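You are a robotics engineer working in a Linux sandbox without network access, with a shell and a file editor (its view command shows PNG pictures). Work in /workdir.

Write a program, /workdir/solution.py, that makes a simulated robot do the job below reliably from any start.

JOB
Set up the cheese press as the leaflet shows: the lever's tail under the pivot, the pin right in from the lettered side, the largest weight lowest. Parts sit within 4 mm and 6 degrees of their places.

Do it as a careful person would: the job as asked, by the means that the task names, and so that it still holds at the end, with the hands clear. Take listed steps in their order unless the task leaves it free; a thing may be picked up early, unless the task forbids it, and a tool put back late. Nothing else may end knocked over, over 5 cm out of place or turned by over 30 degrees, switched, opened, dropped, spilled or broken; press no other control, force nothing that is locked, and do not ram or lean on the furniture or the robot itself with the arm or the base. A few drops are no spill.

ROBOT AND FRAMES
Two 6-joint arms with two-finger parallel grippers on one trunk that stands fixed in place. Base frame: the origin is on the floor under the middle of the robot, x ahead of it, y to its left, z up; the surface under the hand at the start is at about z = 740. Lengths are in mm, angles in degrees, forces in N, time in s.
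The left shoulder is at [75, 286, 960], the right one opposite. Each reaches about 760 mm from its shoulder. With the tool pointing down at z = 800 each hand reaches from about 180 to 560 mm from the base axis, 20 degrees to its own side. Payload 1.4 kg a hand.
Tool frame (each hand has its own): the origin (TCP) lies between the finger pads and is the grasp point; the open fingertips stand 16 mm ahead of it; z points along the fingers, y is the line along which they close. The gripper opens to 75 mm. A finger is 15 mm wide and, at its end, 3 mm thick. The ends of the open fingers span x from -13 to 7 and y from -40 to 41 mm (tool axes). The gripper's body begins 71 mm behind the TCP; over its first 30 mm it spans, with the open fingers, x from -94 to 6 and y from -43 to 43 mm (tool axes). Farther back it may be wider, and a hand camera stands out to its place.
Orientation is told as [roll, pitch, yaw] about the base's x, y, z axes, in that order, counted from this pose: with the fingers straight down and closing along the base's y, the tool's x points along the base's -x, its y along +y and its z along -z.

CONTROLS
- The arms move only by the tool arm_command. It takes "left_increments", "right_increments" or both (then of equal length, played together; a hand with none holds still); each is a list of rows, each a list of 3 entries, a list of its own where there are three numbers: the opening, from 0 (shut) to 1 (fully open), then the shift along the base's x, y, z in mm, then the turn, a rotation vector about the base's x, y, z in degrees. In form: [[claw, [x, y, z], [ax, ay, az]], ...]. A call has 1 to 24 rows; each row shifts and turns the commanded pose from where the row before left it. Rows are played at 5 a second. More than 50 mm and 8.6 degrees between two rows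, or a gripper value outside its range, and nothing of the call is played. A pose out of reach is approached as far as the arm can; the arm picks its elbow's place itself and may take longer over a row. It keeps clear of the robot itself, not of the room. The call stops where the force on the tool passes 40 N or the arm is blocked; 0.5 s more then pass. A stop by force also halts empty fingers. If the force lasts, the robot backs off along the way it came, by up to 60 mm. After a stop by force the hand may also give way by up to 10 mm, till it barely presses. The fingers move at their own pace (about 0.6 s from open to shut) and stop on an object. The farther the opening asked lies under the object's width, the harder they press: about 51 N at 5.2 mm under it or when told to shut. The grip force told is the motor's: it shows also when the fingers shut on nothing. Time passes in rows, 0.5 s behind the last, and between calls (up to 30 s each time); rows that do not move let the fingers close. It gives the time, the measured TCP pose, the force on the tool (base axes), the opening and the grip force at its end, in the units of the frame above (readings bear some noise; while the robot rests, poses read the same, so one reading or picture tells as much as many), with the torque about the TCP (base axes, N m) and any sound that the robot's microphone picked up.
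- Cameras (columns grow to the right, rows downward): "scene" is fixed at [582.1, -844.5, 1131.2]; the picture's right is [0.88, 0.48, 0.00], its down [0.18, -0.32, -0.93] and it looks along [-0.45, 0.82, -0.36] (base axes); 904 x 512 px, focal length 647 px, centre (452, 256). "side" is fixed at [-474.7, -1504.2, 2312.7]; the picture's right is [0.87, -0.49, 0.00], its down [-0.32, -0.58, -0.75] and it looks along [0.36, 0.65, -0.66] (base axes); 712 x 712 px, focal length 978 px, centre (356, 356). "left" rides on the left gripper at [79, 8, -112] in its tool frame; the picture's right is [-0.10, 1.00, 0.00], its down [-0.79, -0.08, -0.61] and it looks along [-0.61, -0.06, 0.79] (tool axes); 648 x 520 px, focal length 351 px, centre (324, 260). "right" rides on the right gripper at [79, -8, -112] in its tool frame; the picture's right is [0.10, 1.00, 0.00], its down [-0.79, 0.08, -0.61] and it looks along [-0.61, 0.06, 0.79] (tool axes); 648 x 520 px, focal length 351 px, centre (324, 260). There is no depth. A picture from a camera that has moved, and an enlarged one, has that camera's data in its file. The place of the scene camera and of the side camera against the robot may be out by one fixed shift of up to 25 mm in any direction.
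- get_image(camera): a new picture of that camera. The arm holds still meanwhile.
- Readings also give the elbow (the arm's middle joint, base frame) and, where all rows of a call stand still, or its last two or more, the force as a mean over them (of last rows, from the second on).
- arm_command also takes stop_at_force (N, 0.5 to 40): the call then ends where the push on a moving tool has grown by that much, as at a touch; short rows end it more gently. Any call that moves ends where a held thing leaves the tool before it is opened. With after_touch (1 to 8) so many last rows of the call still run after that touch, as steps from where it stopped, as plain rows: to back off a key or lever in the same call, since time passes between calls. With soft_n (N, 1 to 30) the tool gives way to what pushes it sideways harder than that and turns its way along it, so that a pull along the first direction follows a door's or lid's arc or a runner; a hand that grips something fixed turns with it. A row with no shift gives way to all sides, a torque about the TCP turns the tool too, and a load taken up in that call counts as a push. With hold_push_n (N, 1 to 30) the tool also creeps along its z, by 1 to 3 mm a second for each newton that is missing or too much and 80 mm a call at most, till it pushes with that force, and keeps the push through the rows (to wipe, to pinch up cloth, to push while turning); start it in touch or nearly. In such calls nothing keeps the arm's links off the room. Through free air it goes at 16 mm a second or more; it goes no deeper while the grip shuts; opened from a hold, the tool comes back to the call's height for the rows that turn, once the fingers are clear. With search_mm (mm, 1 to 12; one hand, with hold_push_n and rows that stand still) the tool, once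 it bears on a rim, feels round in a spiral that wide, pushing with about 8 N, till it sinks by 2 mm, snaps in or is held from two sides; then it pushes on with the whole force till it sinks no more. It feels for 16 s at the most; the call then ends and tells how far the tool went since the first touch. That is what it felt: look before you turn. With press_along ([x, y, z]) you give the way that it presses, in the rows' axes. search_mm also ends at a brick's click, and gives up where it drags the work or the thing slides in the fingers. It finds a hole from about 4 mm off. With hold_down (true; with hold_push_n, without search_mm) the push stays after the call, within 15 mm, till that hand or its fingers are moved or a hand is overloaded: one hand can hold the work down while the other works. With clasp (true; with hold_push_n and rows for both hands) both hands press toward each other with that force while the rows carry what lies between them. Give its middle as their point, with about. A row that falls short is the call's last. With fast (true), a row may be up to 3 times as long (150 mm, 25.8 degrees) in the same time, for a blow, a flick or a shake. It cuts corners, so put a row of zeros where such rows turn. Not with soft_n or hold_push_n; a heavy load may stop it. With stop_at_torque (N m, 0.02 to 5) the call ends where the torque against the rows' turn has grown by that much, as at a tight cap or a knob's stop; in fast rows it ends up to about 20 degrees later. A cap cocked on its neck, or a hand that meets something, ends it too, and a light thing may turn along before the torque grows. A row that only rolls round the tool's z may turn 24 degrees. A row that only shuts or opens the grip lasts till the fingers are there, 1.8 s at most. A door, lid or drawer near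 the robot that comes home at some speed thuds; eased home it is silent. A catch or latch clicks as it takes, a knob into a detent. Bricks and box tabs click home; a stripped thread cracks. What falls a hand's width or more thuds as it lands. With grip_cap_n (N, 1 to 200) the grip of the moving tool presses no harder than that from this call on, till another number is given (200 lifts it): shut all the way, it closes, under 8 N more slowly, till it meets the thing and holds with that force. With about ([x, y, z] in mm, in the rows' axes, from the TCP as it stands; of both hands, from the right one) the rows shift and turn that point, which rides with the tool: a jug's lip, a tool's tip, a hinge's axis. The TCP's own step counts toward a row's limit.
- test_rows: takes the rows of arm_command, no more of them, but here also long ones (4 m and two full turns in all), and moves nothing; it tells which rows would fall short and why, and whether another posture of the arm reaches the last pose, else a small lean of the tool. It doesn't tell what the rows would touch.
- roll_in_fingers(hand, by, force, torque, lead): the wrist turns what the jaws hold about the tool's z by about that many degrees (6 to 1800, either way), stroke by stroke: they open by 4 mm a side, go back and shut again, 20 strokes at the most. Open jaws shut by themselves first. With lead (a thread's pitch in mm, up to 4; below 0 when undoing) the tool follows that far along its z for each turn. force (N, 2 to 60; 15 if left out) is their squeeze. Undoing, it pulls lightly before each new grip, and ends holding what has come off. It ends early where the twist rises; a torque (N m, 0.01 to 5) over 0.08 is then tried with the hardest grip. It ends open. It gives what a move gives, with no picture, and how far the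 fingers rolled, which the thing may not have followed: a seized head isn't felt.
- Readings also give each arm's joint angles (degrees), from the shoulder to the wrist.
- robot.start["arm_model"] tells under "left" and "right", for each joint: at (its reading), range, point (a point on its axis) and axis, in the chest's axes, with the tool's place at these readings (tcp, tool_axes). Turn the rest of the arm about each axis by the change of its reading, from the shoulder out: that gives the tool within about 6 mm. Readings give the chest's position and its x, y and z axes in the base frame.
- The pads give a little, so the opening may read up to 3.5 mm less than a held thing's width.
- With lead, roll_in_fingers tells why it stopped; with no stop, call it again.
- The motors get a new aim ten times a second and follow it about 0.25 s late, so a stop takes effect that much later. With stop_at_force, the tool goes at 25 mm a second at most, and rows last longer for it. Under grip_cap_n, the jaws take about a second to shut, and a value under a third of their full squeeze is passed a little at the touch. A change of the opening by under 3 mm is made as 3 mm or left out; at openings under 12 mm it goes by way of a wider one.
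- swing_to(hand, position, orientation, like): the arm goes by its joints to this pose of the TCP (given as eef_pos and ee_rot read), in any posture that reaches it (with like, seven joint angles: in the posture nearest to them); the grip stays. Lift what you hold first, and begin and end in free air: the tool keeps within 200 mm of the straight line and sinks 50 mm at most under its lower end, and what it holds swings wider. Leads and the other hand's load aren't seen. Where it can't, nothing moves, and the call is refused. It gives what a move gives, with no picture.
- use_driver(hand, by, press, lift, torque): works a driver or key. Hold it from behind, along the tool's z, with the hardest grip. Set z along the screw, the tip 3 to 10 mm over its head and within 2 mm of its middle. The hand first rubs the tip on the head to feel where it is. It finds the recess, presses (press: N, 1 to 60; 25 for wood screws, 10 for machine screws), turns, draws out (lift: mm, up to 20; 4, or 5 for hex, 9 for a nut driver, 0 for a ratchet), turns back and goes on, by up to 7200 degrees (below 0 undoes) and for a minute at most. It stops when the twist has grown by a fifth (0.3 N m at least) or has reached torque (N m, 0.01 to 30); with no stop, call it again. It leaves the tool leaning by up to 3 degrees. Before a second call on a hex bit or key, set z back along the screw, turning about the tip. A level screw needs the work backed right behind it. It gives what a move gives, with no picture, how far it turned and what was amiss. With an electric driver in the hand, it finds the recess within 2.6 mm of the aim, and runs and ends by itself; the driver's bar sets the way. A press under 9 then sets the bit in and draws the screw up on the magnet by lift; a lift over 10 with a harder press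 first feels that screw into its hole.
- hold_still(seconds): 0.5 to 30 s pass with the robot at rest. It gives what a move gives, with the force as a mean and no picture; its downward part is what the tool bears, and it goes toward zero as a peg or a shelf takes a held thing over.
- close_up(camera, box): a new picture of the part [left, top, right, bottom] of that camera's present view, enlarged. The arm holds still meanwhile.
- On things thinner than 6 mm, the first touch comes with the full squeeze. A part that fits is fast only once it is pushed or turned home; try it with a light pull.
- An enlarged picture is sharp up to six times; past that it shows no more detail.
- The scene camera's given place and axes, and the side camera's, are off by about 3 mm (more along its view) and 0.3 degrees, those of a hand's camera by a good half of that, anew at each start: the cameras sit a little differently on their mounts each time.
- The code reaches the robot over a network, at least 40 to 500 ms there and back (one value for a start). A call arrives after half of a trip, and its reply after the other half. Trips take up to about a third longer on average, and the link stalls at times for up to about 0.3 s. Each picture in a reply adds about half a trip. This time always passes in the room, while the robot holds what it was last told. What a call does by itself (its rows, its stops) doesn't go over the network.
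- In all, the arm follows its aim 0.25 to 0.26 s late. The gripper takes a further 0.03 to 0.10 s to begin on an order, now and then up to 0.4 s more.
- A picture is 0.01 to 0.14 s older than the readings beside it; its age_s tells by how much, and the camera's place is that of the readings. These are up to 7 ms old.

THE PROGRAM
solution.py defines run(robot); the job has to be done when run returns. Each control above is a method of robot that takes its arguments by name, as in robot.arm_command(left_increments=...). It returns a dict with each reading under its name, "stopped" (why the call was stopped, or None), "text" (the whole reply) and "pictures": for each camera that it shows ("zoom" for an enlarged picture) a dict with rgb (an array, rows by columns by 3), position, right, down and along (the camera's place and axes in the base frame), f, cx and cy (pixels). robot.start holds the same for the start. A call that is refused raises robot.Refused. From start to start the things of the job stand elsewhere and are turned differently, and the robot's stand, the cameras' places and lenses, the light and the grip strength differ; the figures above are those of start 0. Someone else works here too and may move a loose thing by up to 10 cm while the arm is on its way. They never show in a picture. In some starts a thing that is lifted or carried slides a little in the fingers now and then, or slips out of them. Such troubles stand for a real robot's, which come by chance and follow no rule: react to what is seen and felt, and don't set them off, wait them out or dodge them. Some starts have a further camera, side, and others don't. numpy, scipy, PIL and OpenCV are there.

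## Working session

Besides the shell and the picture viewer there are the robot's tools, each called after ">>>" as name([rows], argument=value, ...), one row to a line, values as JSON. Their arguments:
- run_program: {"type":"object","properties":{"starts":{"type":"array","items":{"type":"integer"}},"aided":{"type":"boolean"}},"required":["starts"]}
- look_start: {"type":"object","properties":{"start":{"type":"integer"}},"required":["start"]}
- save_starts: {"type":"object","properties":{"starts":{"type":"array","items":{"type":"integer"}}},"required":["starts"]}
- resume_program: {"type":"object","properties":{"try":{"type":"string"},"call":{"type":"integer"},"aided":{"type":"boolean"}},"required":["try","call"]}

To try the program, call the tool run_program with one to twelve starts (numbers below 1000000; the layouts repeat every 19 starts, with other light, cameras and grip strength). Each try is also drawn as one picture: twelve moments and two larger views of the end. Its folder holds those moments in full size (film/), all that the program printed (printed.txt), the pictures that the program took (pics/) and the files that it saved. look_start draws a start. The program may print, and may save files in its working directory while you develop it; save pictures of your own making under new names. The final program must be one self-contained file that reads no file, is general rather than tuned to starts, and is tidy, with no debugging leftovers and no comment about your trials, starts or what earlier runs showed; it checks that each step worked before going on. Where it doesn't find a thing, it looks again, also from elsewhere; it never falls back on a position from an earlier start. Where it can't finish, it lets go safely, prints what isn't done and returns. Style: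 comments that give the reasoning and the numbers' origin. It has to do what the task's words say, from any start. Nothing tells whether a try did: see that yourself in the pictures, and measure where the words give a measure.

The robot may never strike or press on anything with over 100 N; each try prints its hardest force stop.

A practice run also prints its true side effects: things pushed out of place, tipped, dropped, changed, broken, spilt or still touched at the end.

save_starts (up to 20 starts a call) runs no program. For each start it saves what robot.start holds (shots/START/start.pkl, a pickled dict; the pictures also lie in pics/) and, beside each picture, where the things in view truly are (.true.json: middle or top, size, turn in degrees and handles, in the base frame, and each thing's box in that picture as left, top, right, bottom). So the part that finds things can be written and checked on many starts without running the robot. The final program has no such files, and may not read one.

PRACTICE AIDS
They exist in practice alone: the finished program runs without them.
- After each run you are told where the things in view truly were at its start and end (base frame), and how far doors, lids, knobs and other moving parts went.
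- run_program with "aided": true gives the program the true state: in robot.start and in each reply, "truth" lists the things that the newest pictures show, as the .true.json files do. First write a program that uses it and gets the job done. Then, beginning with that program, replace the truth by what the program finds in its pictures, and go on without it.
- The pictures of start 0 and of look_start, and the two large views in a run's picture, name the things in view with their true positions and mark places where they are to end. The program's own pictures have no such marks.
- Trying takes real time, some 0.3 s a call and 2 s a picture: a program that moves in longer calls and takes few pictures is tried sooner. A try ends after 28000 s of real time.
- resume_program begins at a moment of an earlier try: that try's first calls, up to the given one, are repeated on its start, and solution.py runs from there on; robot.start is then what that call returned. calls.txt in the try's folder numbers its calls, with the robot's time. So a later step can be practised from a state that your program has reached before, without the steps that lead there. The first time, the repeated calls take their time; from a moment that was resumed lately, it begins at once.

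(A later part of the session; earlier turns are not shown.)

```bash
cd /workdir; ls; wc -l src/*.py
```

```text
build.py
dev
m.png
pics
runs
shots
show_truth.py
solution.py
src
src_bak10
src_bak5
src_bak6
src_bak7
src_bak8
src_bak9
start0
   266 src/a_geometry.py
   174 src/b_models.py
    75 src/c_chain.py
   202 src/d_view.py
   205 src/e_belief.py
   157 src/f_world.py
   235 src/g_press.py
   205 src/h_planner.py
    89 src/i_arm.py
   530 src/j_job.py
  2138 total
```

```bash
cd /workdir; cat src/f_world.py
```

```text
# ------------------------------------------------------------------------------- finding and tracking

class World(Belief):
    """Finds the things in pictures and follows them."""
    GOOD = 0.5      # true fits mostly have a quality over 0.6, chance fits under 0.4
    SURE = 0.35     # the worth of one very good fit of a whole thing, or of two fair ones

    def solids(self, view, skip):
        """All that may stand in the way, in camera axes."""
        camera = inv(self.pose(view.camera))
        solids = [(SHAPES[name], camera @ self.pose(name), 0.5) for name in self.things() if name != skip]
        for hand in HANDS:
            joints, opening = self.posture[hand]
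            solids.append((Balls(self.chains[hand].balls(joints)), camera, 5))
            if hand != skip:
                solids.append((hand_shape(opening), camera @ self.pose(hand), 1 if hand in view.camera else 4))
        return solids + [(TRUNK, camera @ self.chest, 5)]

    def fit(self, view, name):
        pose, rows = self.relative(name, view.camera)
        cov = rows @ self.cov @ rows.T + spread(0.5, 0.4)
        return Fit(view, name, pose, cov, self.solids(view, name))

    def study(self, view):
        """Correct the belief from a picture; gives the fits of all things that should show in it.

        The plainest things go first: they correct the camera and so narrow the search for the rest.
        """
        self.assume(view.posture)
        camera = inv(self.pose(view.camera))
        lengths = {name: Outline(view, SHAPES[name], camera @ self.pose(name), self.solids(view, name), 60).length
                   for name in self.things()}
        names = [name for name in sorted(lengths, key=lengths.get, reverse=True) if lengths[name] > Fit.LEAST]
        fits = {}
        for name in names + names:
            if name not in fits or not fits[name].taken and any(fit.taken for fit in fits.values()):
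                fits[name] = fit = self.fit(view, name)
                fit.taken = fit.quality > self.GOOD and self.observe(fit)
        return fits

    def floor(self, points):
        """Height of what lies under these points: table, parts board or the press's board."""
        heights = np.full(points.shape[:-1], TABLE)
        for name, (x0, x1, y, z) in FLOORS.items():
            if name in self.mean:
                local = apply(inv(self.pose(name)), points)
                heights[(local[..., 0] > x0) & (local[..., 0] < x1) & (abs(local[..., 1]) < y)] = TABLE + z
        return heights

    def uncovered(self, view, name, height):
        """1 where the picture shows the level at this height, 0 where something known is in the way."""
        camera = self.pose(view.camera)
        pixels = np.stack(np.meshgrid(*(np.arange(2, size, 5) for size in view.size)), -1)
        rays = np.dstack([(pixels - view.centre) / view.focal, np.ones(pixels.shape[:2])])
        depths = (camera[2, 3] - height) / np.maximum(-rays @ camera[2, :3], 0.05)
        covered = hidden((rays * depths[..., None]).reshape(-1, 3), np.zeros(3), self.solids(view, name))
        return cv2.resize(np.float32(~covered).reshape(depths.shape), tuple(view.size))

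    def candidates(self, view, name, search):
        """Sweep the thing over a part of the table; gives the few poses that the picture supports best."""
        shape, camera, rests = SHAPES[name], inv(self.pose(view.camera)), search.rests
        step = np.clip(shape.radius / 11, 2.5, 14)
        grid = np.meshgrid(*(spaced(a, b, step) for a, b in zip(*search.area)), TABLE + search.level)
        places = np.stack(grid, -1).reshape(-1, 3)
        height = TABLE + search.level + apply(rests[0], shape.paint)[:, 2].mean()
        if name not in (*FLOORS, 'leaflet'):
            places[:, 2], height = np.maximum(places[:, 2], self.floor(places)), height + 12
        mask = self.uncovered(view, name, height)
        tint, found = np.dstack([view.colour(name) * mask, mask]), []
        around = np.vstack([circle(r * shape.radius, 0, 0.7 * shape.radius) for r in (0.2, 0.7)]) + Z * 10
        places = places[sum(view.read(tint, view.project(apply(camera, places + side))[:, None])[:, 0, 0] for side in around) > 0]
        if not len(places):
            return [], step
        origins, cells = apply(camera, places), places[:, :2] // max(120, 1.5 * shape.radius) @ [1, 100]
        for rest in rests:
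            turned = frame(turn=camera[:3, :3]) @ rest
            skin = origins[:, None] + apply(turned, thinned(shape.paint, 24))
            coloured, seen = view.read(tint, view.project(skin)).mean(1).T
            likely = (seen > 0.25) & (coloured > 0.5 * seen)
            for cell in np.unique(cells[likely]):
                chosen = np.flatnonzero((cells == cell) & likely)
                middle = origins[chosen[norm(origins[chosen] - origins[chosen].mean(0)).argmin()]]
                outline = Outline(view, shape, frame(middle) @ turned, count=120)
                if outline.length > Fit.LEAST:
                    pixels = view.project(origins[chosen, None] + outline.points - middle)
                    scores = outline.edge_score(pixels, 0.7 * step * view.focal / norm(middle), mask)
                    scores = scores * np.sqrt(outline.share) + 0.3 * coloured[chosen] / seen[chosen]
                    found += [(scores[i], frame(places[chosen[i]]) @ rest) for i in np.argsort(-scores)[:3]]
        poses = []
        for _, pose in sorted(found, key=lambda entry: -entry[0])[:150]:
            corners = thinned(shape.paint, 8)
            if all(norm(apply(pose, corners) - apply(other, corners)).mean() > 3 * step for other in poses):
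                poses.append(pose)
        if name == 'lever':     # whose bar looks the same either way round
            poses[4:4] = [hinge(apply(pose, 49 * X + 12 * Z), Z, 180) @ pose for pose in poses[:4]]
        return poses[:8 if name == 'lever' else 5], step

    def find(self, name, views, searches, least=0.0, sweeps=None):
        """Search the pictures (or so many of them) for a thing, and enter it where all agree best, if well enough."""
        best, winner, posture = None, None, self.posture
        for search, view in ((search, view) for search in searches for view in views[:sweeps]):
            # Other ways of lying are tried only while there is doubt, other pictures until there is none.
            if best and least > self.SURE * (2 if search is winner else 1):
                break
            self.assume(view.posture)
            poses, step = self.candidates(view, name, search)
            for pose in poses:
                twin, (height, tilt) = self.copy(), search.doubt
                twin.set(name, pose, spread([100, 100, height], [tilt, tilt, 8]))
                # Where it lies in the picture is known to a step, however far off the camera may be.
                twin.constrain(name, view.camera, twin.relative(name, view.camera)[0], [step, step, 3 * step], 90)
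                merit = twin.support(view, name, 0.3, first=True)
                if merit:
                    merit += sum(twin.support(other, name, 0.15) for other in views if other is not view)
                # A search with more freedom always fits a little better, so it has to do clearly better.
                if merit > least * (1.4 if best and search is not winner else 1):
                    best, least, winner = twin, merit, search
        if best:
            vars(self).update(vars(best))
        self.assume(posture)
        return best is not None

    def support(self, view, name, least, first=False):
        """Take in what a picture shows of one thing, if at least this share of it; gives how much that is worth."""
        self.assume(view.posture)
        fit = self.fit(view, name)
        taken = fit.quality > self.GOOD and fit.share > least and (not first or fit.telling()) and self.observe(fit)
        return (fit.quality - self.GOOD) * fit.share if taken else 0


# Poses in which a thing may rest, the standard deviations of its height and tilt from them, the corners of
# the area to sweep, and the height over the table of what it rests on, if that is no board.
Search = namedtuple('Search', 'rests doubt area level')
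EVERYWHERE = ((120, -640), (760, 640))
# The turns by which a tall part falls over.  The lever then lies on its side, or on an edge and its collar.
FALLS = {'mold': [90 * X], 'plunger': [90 * X, 90 * Y], 'lever': [82 * X, -82 * X]}


def rests(name, tips=(0 * X,), step=None):
    """The thing tipped by each of these turns and set on a floor, at yaws that move its rim by a search step."""
    shape, upright = SHAPES[name], not np.any(tips)
    period = 360 if not upright else 1 if name in ROUND else 180 if name == 'plunger' or 'board' in name else 360
    yaws = np.arange(0, period, step or np.clip(600 / shape.radius, 3, 10))
    poses = [spin(yaw) @ frame(turn=tip) for tip in tips for yaw in yaws]
    return [raised(pose, -apply(pose, shape.skin)[:, 2].min()) for pose in poses]


def searches(name, doubt=(2, 2), area=EVERYWHERE, level=0):
    """The ways in which a thing may lie, the likeliest first: on its foot, fallen over, or propped up."""
    found = [Search(rests(name), doubt, area, level)]
    if name in FALLS:
        found.append(Search(rests(name, FALLS[name]), np.hypot(doubt, (4, 5)), area, level))
    if name in ROUND:
        found.append(Search(rests(name, [12 * X, 24 * X, 36 * X], 30), np.hypot(doubt, (6, 7)), area, level))
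    return found
```

```bash
cd /workdir; cat src/j_job.py
```

```text
# ----------------------------------------------------------------------------------------- the job

class Job:
    # Tool poses (x, y, z, lean, yaw) from which the left hand sees its half of the table; the right hand
    # takes their mirror images.  They pass over the press's post and short of the leaflet.
    LOOKOUTS = [(330, 300, 1020, 15, 0), (400, 440, 1005, 0, -75), (440, 290, 1000, 0, -90), (400, 150, 1000, 0, -100)]
    PARKING = (260, 430, 1000, 0, 0)
    TROUBLES = 10   # so many things may go wrong with one part before the job is given up
    JAMS = 7        # so often a part is led to the same hole in one go
    FRICTION = 4.5  # by so much the aim can turn back before the joints follow
    # How a held part may slip from one picture to the next: most easily by pivoting between the pads.
    SLIP = spread([0.3, 0.2, 0.3], [0.25, 0.6, 0.25])
    # How far a touch may move a part in the press against the one below: a third of its play.
    PLAY = {**dict.fromkeys(ORDER, spread([0.4, 0.4, 0.05], [0.1, 0.1, 0.4])),
            'plunger': spread([0.3, 0.3, 0.5], [0.7, 0.7, 1.0]), 'lever': spread([0.3, 0.3, 0.15], [0.5, 0.7, 1.0])}

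    def __init__(self, robot):
        self.robot, self.world = robot, World(robot.start)
        self.planner = Planner(self.world)
        self.arms = {hand: Arm(robot, self.world, hand) for hand in HANDS}
        self.casts = {camera: cast_of(robot.start, camera) for camera in (*HANDS, 'scene')}
        self.parked, self.lost, self.done = set(), set(), []
        self.hand = 'left'      # the hand at work
        self.part = None        # the part that it is busy with
        self.held = None        # its grip, if it holds the part
        self.close = False      # whether it is down among the things
        self.lead = ORIGIN      # how far its aim has run ahead of the part since that last moved freely
        self.view = None        # the last picture
        self.mends = 8          # how often parts may still be put right that were in their places once

    @property
    def arm(self):
        return self.arms[self.hand]

    # Getting about

    @staticmethod
    def lookout(hand, x, y, z, lean, yaw):
        return frame([x, HANDS[hand] * y, z], rot(HANDS[hand] * yaw * Z) @ rot(-lean * Y) @ DOWN)

    def park(self, hand):
        if hand not in self.parked:
            way = self.planner.way(hand, self.lookout(hand, *self.PARKING), 75)
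            self.arms[hand].opening = 75
            self.arms[hand].travel(way)
            self.parked.add(hand)

    def go_to(self, hand, tool, opening, load=None, short=0):
        """Travel to a tool pose, or stop so far short of it, with the other arm out of the way."""
        for other in HANDS.keys() - {hand}:
            self.park(other)
        self.hand = hand
        self.parked.discard(hand)
        way = self.planner.way(hand, tool, opening, load)
        while short and len(way) > 1 and norm(self.world.flange(hand, way[-1])[:3, 3] - tool[:3, 3]) < short:
            back = way[-2] - way[-1]
            way = way[:-1] if norm(back) < 2 else np.vstack([way[:-1], way[-1] + unit(back)])
        self.arm.opening = 0 if load else opening
        self.arm.travel(way)

    # Looking

    def picture(self, camera):
        picture = self.robot.get_image(camera=camera)['pictures'][camera]
        self.view = View(camera, picture, self.world.posture, self.casts[camera])
        return self.view

    def survey(self):
        """Look over the table with both hands, and find everything on it."""
        world, views = self.world, {hand: [] for hand in HANDS}
        for hand in reversed(HANDS):
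            for lookout in self.LOOKOUTS:
                self.go_to(hand, self.lookout(hand, *lookout), 75)
                views[hand].append(self.picture(hand))
                world.support(self.view, hand, 0)   # the fingers tell how the camera sits
        self.park('left')
        left, right = views['left'] + views['right'], views['right'] + views['left']
        scene, now = self.picture('scene'), world.posture
        # Large plain things come first and put the arms right.  The leaflet covers its own drawings of the small
        # parts, and the boards tell where those lie.
        stages = [((8, 3), [('mold', right), ('follower', right), ('pan', left), ('plate', left), ('lever', left)]),
                  ((0.5, 0.1), [('base', right[3::-1] + left[:4]), ('right board', right[:4]), ('left board', left[:4]),
                                ('leaflet', right + [scene])]),
                  ((2, 2), [(name, right) for name in (*WEIGHTS, 'pin', 'plunger', 'holder')])]
        halves, area = {'right board': ((120, -640), (760, 0)), 'left board': ((120, 0), (760, 640))}, EVERYWHERE
        for doubt, wanted in stages:
            for name, pictures in wanted:
                if not world.find(name, pictures, searches(name, doubt, halves.get(name, area))):
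                    self.lost.add(name)
            for view in right + [scene]:
                world.study(view)
            if 'right board' in world.mean:
                board = apply(world.pose('right board'), SHAPES['right board'].skin)[:, :2]
                area = board.min(0) - 30, board.max(0) + 30
        world.assume(now)
        self.planner.fixtures += [(shape, world.pose(name)) for name, shape in RESTS.items() if name in world.mean]

    def look(self, name=None):
        """Take a picture with the hand at work; gives the fits.  The named part may have shifted a little."""
        if name:
            self.world.loosen(name, spread(0.3, 0.3))
        return self.world.study(self.picture(self.hand))

    def zoom(self, camera, point, reach):
        """Take an enlarged picture that reaches so far to either side of a point; gives the fits."""
        whole = self.robot.start['pictures'][camera]
        point = apply(inv(self.world.pose(camera + ' camera')), point)
        size, scale = np.array(whole['rgb'].shape[1::-1]), whole['f'] / max(point[2], 1)
        half = size * np.clip(reach * scale / size[0], 1 / 12, 1 / 2)
        centre = np.clip(point[:2] * scale + [whole['cx'], whole['cy']], half, size - half)
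        reply = self.robot.close_up(camera=camera, box=np.r_[centre - half, centre + half].round().astype(int).tolist())
        self.view = View(camera, reply['pictures']['zoom'], self.world.posture, self.casts[camera])
        return self.world.study(self.view)

    def glance(self, name):
        """Look at a thing and its surroundings with the scene camera, which sees them from another side."""
        return self.zoom('scene', apply(self.world.pose(name), SHAPES[name].middle), SHAPES[name].radius + 110)

    def seen(self, fits, name, doubt=spread(6, 8), about=None):
        """Whether the last picture shows the thing, if need be somewhat off its place."""
        if name in fits and fits[name].taken:
            return True
        twin = self.world.copy()
        twin.loosen(name, doubt, about)
        if not twin.support(self.view, name, 0.1):
            return False
        vars(self.world).update(vars(twin))
        return True

    def sees(self, name):
        """Whether a part is about where it was, by the hand's camera or else by the scene camera."""
        middle, reach = apply(self.world.pose(name), SHAPES[name].middle), SHAPES[name].radius + 30
        return (self.seen(self.look(name), name) or self.seen(self.zoom(self.hand, middle, reach), name, spread(1, 1))
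                or self.seen(self.glance(name), name, spread(1, 1)))

    def searches_near(self, name):
        """Someone may move a thing by 100 mm.  One that was dropped may also lie on the press, up to its top."""
        place = self.world.pose(name)[:2, 3]
        if name == 'base':
            return searches(name, (0.5, 0.1), (place - 130, place + 130))
        found, axis = searches(name, (3, 4), (place - 150, place + 150)), self.world.pose('base')[:2, 3]
        if norm(place - axis) < 130:
            top = max([0] + [self.world.pose(part)[2, 3] + SHAPES[part].skin[:, 2].max() - TABLE for part in self.done])
            for level in np.arange(top, 30, -25):
                found += searches(name, (12, 6), (axis - 60, axis + 60), level)
        return found

    def locate(self, name):
        """Find a thing anew: near its last place from where the hand is, then from the lookouts, then anywhere."""
        world, known = self.world, name in self.world.mean
        near = self.searches_near(name) if known else []
        place = world.pose(name)[:3, 3] if known else np.array([400, 0, TABLE])

        def aside(entry):
            camera = self.lookout(entry[0], *entry[1]) @ world.mean[entry[0] + ' camera']
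            return -unit(apply(inv(camera), place))[2] + 0.3 * (entry[0] != self.hand)

        views = []
        for hand, lookout in [(self.hand, None)] + sorted(((hand, pose) for hand in HANDS for pose in self.LOOKOUTS), key=aside):
            if lookout:
                self.go_to(hand, self.lookout(hand, *lookout), 75)
            self.look()
            views.insert(0, self.view)
            if len(views) < 5 and world.find(name, views, near, world.SURE / (1 + len(views)), 1):
                break
        else:
            if not world.find(name, views, searches(name, (0.5, 0.1) if name == 'base' else (3, 4))):
                raise Failure(f'the {name} is nowhere to be seen')
        self.lost.discard(name)

    def lose(self, name, why):
        self.lost.add(name)
        raise Failure(f'the {name} {why}')

    # Leading a held part

    def tool_for(self, name, pose):
        """Where the tool has to be for the part that it holds to have this pose."""
        return pose @ inv(self.world.relative(name, self.hand)[0])

    def miss(self, name, stop):
        """The shift of the stop's point and the turn that would bring the part there, in the stop's axes."""
        return difference(inv(stop.pose) @ self.world.pose(name) @ frame(stop.point), frame(stop.point))

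    def excess(self, name, stop):
        """By how much the part is farther from a stop than it may be; to be past it is no fault."""
        miss = self.miss(name, stop)
        shift = miss[:3] - max(0, miss[:3] @ stop.out) * stop.out
        return max(*(abs(shift) - stop.slack), norm(miss[3:]) - 2.5)

    def station(self, name):
        """The number of the stop on its way home at which a part is; 0 if it is not in the press."""
        route = route_home(self.world, name, turn_now(self.world, name))
        gaps = [norm(self.miss(name, stop)) for stop in route]
        return np.argmin(gaps) if min(gaps) < 15 else 0

    def shake(self, name):
        """Allow for what a touch may have done to the parts in the press other than this one."""
        world = self.world
        for part in self.done:
            if part != name:
                world.loosen(part, self.PLAY[part])
        if 'lever' in self.done and name != 'lever':
            # However the plunger moves, the lever's tail stays in the slot and under the pivot.
            tail = np.array([[0, 1, 0, 0, 0, np.radians(PIVOT[0])], [0, 0, 1, 0, -np.radians(PIVOT[0]), 0]])
            world.update('lever', 'base', frame((PIN_HEIGHT - 12) * Z), tail, np.array([0, 0.6]), np.eye(2) * 0.7 ** 2)
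        if 'lever' in self.done and 'pin' not in self.lost:
            # A pin in both cheeks lies along their holes.  That tells its distance from a camera, and so its depth.
            pin = world.relative('pin', 'plunger')[0]
            if norm(pin[:3, 3] - HOLE) < 33:
                lean = np.degrees(np.cross(pin[:3, 0], Y * np.sign(pin[1, 0])))
                along = frame(HOLE + pin[1, 3] * Y, rot(lean) @ pin[:3, :3])
                world.constrain('pin', 'plunger', along, [0.6, 90, 0.6], [1.3, 90, 1.3])

    def watch(self, name, touch=False, point=ORIGIN):
        """Look at the held part, and at a point of it more closely if it is one of the small parts; gives the fits."""
        world = self.world
        world.loosen(name, self.SLIP * (4 if touch else 1), PAD)
        if touch:
            self.shake(name)
        whole = fits = self.look()
        if name == 'pin':   # of which the whole picture shows too little
            fits = self.zoom(self.hand, apply(world.pose(name), point), 60)
        if not self.seen(fits, name, 10 ** 2 * self.SLIP, PAD):
            self.seen(fits, name, 25 ** 2 * self.SLIP, PAD)
        if self.close and name in ('plunger', 'lever', *WEIGHTS):
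            self.zoom(self.hand, apply(world.pose(name), point), 60)
        return whole

    def step(self, name, stop, least=0, most=np.inf):
        """Move the held part towards a stop, advancing by no less and no more than so much.

        The joints stick and slip, so small corrections overshoot: they are made only in part.
        """
        change = self.miss(name, stop)
        ahead = -change[:3] @ stop.out
        across = change[:3] + ahead * stop.out
        change[:3] = across - unit(across) * min(0.3 * norm(across), 0.5) - np.clip(ahead, least, most) * stop.out
        change[3:] -= unit(change[3:]) * min(norm(change[3:]), 0.4)
        now = inv(stop.pose) @ self.world.pose(name) @ frame(stop.point)
        aim = stop.pose @ nudged(now, change)
        self.arm.glide(self.tool_for(name, aim @ frame(-stop.point)))
        self.watch(name, stop.tight or least < 0, stop.point)
        self.lead = self.lead + aim[:3, 3] - apply(self.world.pose(name), stop.point)

    def relax(self):
        """Take back the aim's lead, with which the arm presses like a spring, as far as friction does not hold it."""
        spring = self.lead - drawn(ORIGIN, self.lead, self.FRICTION)
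        if norm(spring) > 1.5:
            self.lead = self.lead - spring
            self.arm.send([np.r_[-spring / 3, ORIGIN]] * 3)

    def freed(self):
        """The part has moved freely.  If that was upwards, the aim has to cross the friction again on the way down."""
        self.lead = np.clip(self.lead[2], 0, self.FRICTION) * Z

    def reach(self, name, aim):
        """Bring the held part to the stop that aim() gives; False if something holds it up.

        Each mm of lead presses with 2.5 N from above, and with a fraction of that from the side.  The force
        readings bear up to 7 N of friction, so they are only a last guard.  In a hole, only the depth has to be met.
        """
        for tries in range(5):
            self.step(name, aim(), most=3 if tries and aim().tight else np.inf)
            if norm(self.arm.force * [0.6, 0.6, 1]) > 14:
                return False
            if self.excess(name, aim()) < 0 or aim().tight and norm(self.lead * [0.3, 0.3, 1]) > 5.5:
                break
        stop = aim()
        return self.excess(name, stop._replace(slack=np.maximum(stop.slack, LOOSE * stop.tight * (stop.out == 0)))) < 1.5

    def retreat(self, name, route, index, first):
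        """Lead the held part back from before one stop to an earlier one.  If it sticks, it can be left there."""
        self.relax()
        for back in range(index - 1, first - 1, -1):
            for tries in range(4):
                if self.miss(name, route()[back])[:3] @ route()[back].out < 2.5:
                    break
                self.step(name, route()[back], least=-np.inf)
            else:
                if route()[back].tight:
                    self.let_go(name, SUPPORTS[name])
                    raise Failure(f'the {name} sticks')
        self.freed()

    def cramped(self, name, stops):
        """Whether the part has slid so far in the fingers that the hand would strike something at these stops."""
        grip = self.held._replace(pose=self.world.relative(self.hand, name)[0])
        if norm(difference(self.held.pose, grip.pose)) < 5:
            return False
        poses = thinned(np.array([stop.pose for stop in stops]), 4)
        return np.isinf(self.planner.handling(self.hand, name, poses[None], [grip], opening_to_leave)).any()

    def feed(self, name, route, index=1):
        """Lead the held part through the stops of route(), which follows what the pictures show.

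        Where it is held up, it goes back and tries again, ever farther to one side or another.  Just short
        of its seat it is better let go: then it lines itself up, and can be pushed on with a new grip.
        """
        tight, jams, aside = [stop.tight for stop in route()], 0, ORIGIN

        def aim():
            stop, *onward = route()[index:]
            if onward and self.cramped(name, [stop, *onward]):
                raise Failure(f'the {name} has slid in the fingers')
            return stop._replace(pose=stop.pose @ frame(aside * (stop.out == 0)))

        while index < len(tight):
            if self.reach(name, aim) or index == len(tight) - 1:
                if tight[index]:
                    aside = ORIGIN
                else:
                    self.freed()
                if tight[index + 1:index + 3] == [False, True]:
                    self.glance(name)
                index += 1
                continue
            jams += 1
            if jams == self.JAMS:
                raise Failure(f'the {name} does not go in')
            aside = 0.35 * (jams - 1) * np.cos(2.4 * jams + np.array([0, np.pi / 2, 0]))
            gate = max(i for i in range(1, index + 1) if not tight[i])
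            first = gate if gate == 1 or tight[gate - 1] else gate - 1
            self.retreat(name, route, index, first)
            index = first

    # The steps with one part

    def take(self, name, whim):
        """Go to a part, steering by sight, and grip it."""
        world, self.part = self.world, name
        plan = self.planner.choose(name, whim=whim)
        grip, opening = plan.grip, opening_to_take(plan.grip.width)
        world.relabel(name, plan.likeness)
        self.go_to(plan.hand, backed(world.pose(name) @ grip.pose, HOVER), opening)
        for distance, down in ((22, False), (0, False), (0, True), (0, True)):
            if not self.sees(name) and not down:     # between the fingers it may well be hidden
                self.lose(name, 'is not where it was')
            tool = backed(world.pose(name) @ grip.pose, distance)
            if norm(world.pose(self.hand)[:3, 3] - tool[:3, 3]) < 1.5:
                break
            self.close = True
            self.arm.glide(tool)
        width = self.arm.grip(0)
        if abs(width - grip.width + 1) > 5:
            self.arm.grip(opening)
            raise Failure(f'the fingers missed the {name}')
        self.held, self.arm.gripped, self.lead = grip, width, ORIGIN
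        world.attach(name, self.hand)
        world.loosen(name, spread([1, 1.5, 1], [2.5, 2, 2.5]), PAD)

    def bring(self, name, home):
        """Carry the held part to its place, or to where it is to be put down, and let go."""
        world = self.world
        self.held = grip = self.held._replace(pose=world.relative(self.hand, name)[0])
        plan = self.planner.choose(name, (self.hand, grip), home)

        def route():
            return route_home(world, name, plan.pose) if plan.home else route_down(plan.pose)

        if plan.home:
            # Before going down to the press, see that nobody has moved it.
            self.go_to(self.hand, self.tool_for(name, route()[0].pose), grip.width, name, 110)
            if not self.seen(self.watch(name), 'base', spread(3, 1)) and not self.seen(self.glance('base'), 'base', spread(3, 1)):
                self.lose('base', 'has moved')
        self.go_to(self.hand, self.tool_for(name, route()[0].pose), grip.width, name)
        self.close, self.lead = True, ORIGIN
        self.watch(name, point=route()[0].point)
        if plan.home and name == 'pin' and self.mends and fault(world, 'lever') > 1.6:
            # Only now is the lever seen from its side.  The pin would miss its hole, and has to wait.
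            self.back_off(name)
            return self.bring(name, home=False)
        self.feed(name, route)
        self.let_go(name, SUPPORTS[name] if plan.home else None)

    def push_on(self, name):
        """Lead home a held part that is in the press already, after easing it back if it is free to go."""
        self.watch(name, touch=True)
        index, route = self.station(name), partial(route_home, self.world, name, turn_now(self.world, name))
        if trapped(self.world, name):
            last = len(route()) - 1
            if name == 'lever':
                self.retreat(name, route, last, last - 1)
                self.reach(name, lambda: route()[last - 1])
                self.freed()
            self.feed(name, route, last)
        elif index:
            self.retreat(name, route, index, index - 1)
            self.feed(name, route, max(index - 1, 1))
        else:
            return
        self.let_go(name, SUPPORTS[name])

    def let_go(self, name, support):
        self.relax()
        width, self.held = self.held.width, None
        self.world.attach(name, support)
        self.world.loosen(name, spread(0.8, 1.5))
        self.arm.grip(opening_to_leave(width))
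        if support:
            self.shake(name)

    def back_off(self, name):
        """Bring the hand into free air, with the part if it holds it, and see where the part is."""
        world = self.world
        if self.held and not self.arm.holds():
            self.held, self.arm.gripped = None, 0.0
            world.attach(name, None)
            self.lost.add(name)
        if not self.close:
            return
        if self.held and trapped(world, name):
            self.let_go(name, SUPPORTS[name])
        if self.held and self.station(name):
            self.retreat(name, partial(route_home, world, name, turn_now(world, name)), self.station(name) + 1, 1)
        self.close = False
        tools = np.array([backed(world.pose(self.hand), rise) for rise in (HOVER, 30, 15, 0)])
        self.arm.glide(tools[np.isfinite(self.planner.strain(self.hand, tools)[0]).argmax()])
        if self.held:
            self.watch(name)
        elif name not in self.lost:
            near = self.seen(self.look(name), name)
            if not self.seen(self.glance(name), name, spread(0, 0) if near else spread(6, 8)) and not near:
                self.lose(name, 'is not where it was left')
            if name == 'pin' and trapped(world, 'lever'):
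                self.gauge_pin()

    def gauge_pin(self):
        """How deep the pin sits shows only from across it, which is not how the hand that brought it sees it."""
        vantage = self.planner.vantage(self.hand)
        if vantage:
            self.go_to(*vantage, 38)
            self.world.loosen('pin', spread(2.5 * Y, 0))
            self.look()
            self.zoom(self.hand, self.world.pose('pin')[:3, 3], 50)

    def install(self, name, limit=1.0):
        """Take a part to its place.  Whatever goes wrong, go on from what is then seen and felt.

        The limit of its fault is well within the job's, and widens a little with each new grip.
        """
        world, self.part, troubles, takes, fits = self.world, name, 0, 0, 0
        while troubles < self.TROUBLES and takes < self.TROUBLES:
            try:
                self.back_off(self.part)
                for thing in ('base', name):
                    if thing in self.lost:
                        self.locate(thing)
                if self.held:
                    fits += 1
                    self.bring(self.part, home=fits < 3)
                elif fault(world, name) < limit + 0.1 * max(takes - 1, 0):
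                    return self.accept(name)
                else:
                    if not self.station(name):
                        self.mend(ORDER[:ORDER.index(name)])
                    takes, fits = takes + 1, 0
                    self.take(name, whim=max(0, takes - 2))
                    if self.station(name) or trapped(world, name):
                        self.push_on(name)
            except Failure as trouble:
                troubles, self.close, self.lead = troubles + 1, True, ORIGIN
                print(f'{name}: {trouble}')
        raise Failure(f'the {name} would not go to its place')

    def mend(self, parts):
        """Put right what later steps have pushed out of line; if that fails, it is not tried again.

        A pinned plunger is moved by way of the lever, which comes last because pushing the pin may swing it.
        Under the weights, the lever is only moved if it comes near the job's limit itself.
        """
        for part in ('pin', 'lever') if trapped(self.world, 'lever') else ('plunger', 'lever'):
            limit = 1.9 if part == 'lever' and 'large weight' in self.done else 1.3
            if part in parts and self.mends and (part in self.lost or fault(self.world, part) > limit):
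                mends, self.mends = self.mends, 0
                self.install(part, limit - 0.15)
                self.mends = mends - 1

    def accept(self, name):
        """A part in the stack stands level on the one below and within its gap, which sharpens the belief."""
        world = self.world
        world.attach(name, SUPPORTS[name])
        if name in STACK:
            below, height, _, gap = STACK[name]
            rise = height - (STACK[below][1] if below in STACK else 0)
            seat = frame(rise * Z, yaw_of(world.mean[name]) * Z)
            world.constrain(name, below, seat, [0.6 * gap, 0.6 * gap, 0.3], [0.3, 0.3, 90])
        if name not in self.done:
            self.done.append(name)

    def work(self):
        for name in ORDER:
            if name not in self.done:
                self.install(name)
        self.mend(ORDER)

    def withdraw(self):
        """Put down a part that is still held, if need be on what lies under it, and bring the hands clear."""
        for attempt in range(4):
            try:
                if self.held and attempt > 1:
                    self.arm.lower()
                    self.let_go(self.part, None)
                self.back_off(self.part)
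                if self.held:
                    self.bring(self.part, home=False)
                    self.back_off(self.part)
                for hand in HANDS:
                    self.park(hand)
                return
            except Failure as trouble:
                print(f'Clearing the hands: {trouble}')

    def undone(self):
        """The parts that a last look does not find in their places."""
        if self.done:
            self.glance('mold' if 'mold' in self.done else 'base')
        return [name for name in ORDER if name not in self.done or name in self.lost or fault(self.world, name) > 2]


def run(robot):
    job = Job(robot)
    try:
        job.survey()
        job.work()
    except Failure as trouble:
        print(f'Giving up: {trouble}')
    job.withdraw()
    undone = job.undone()
    print(f'Not done: {", ".join(undone)}' if undone else 'The cheese press is set up.')
```

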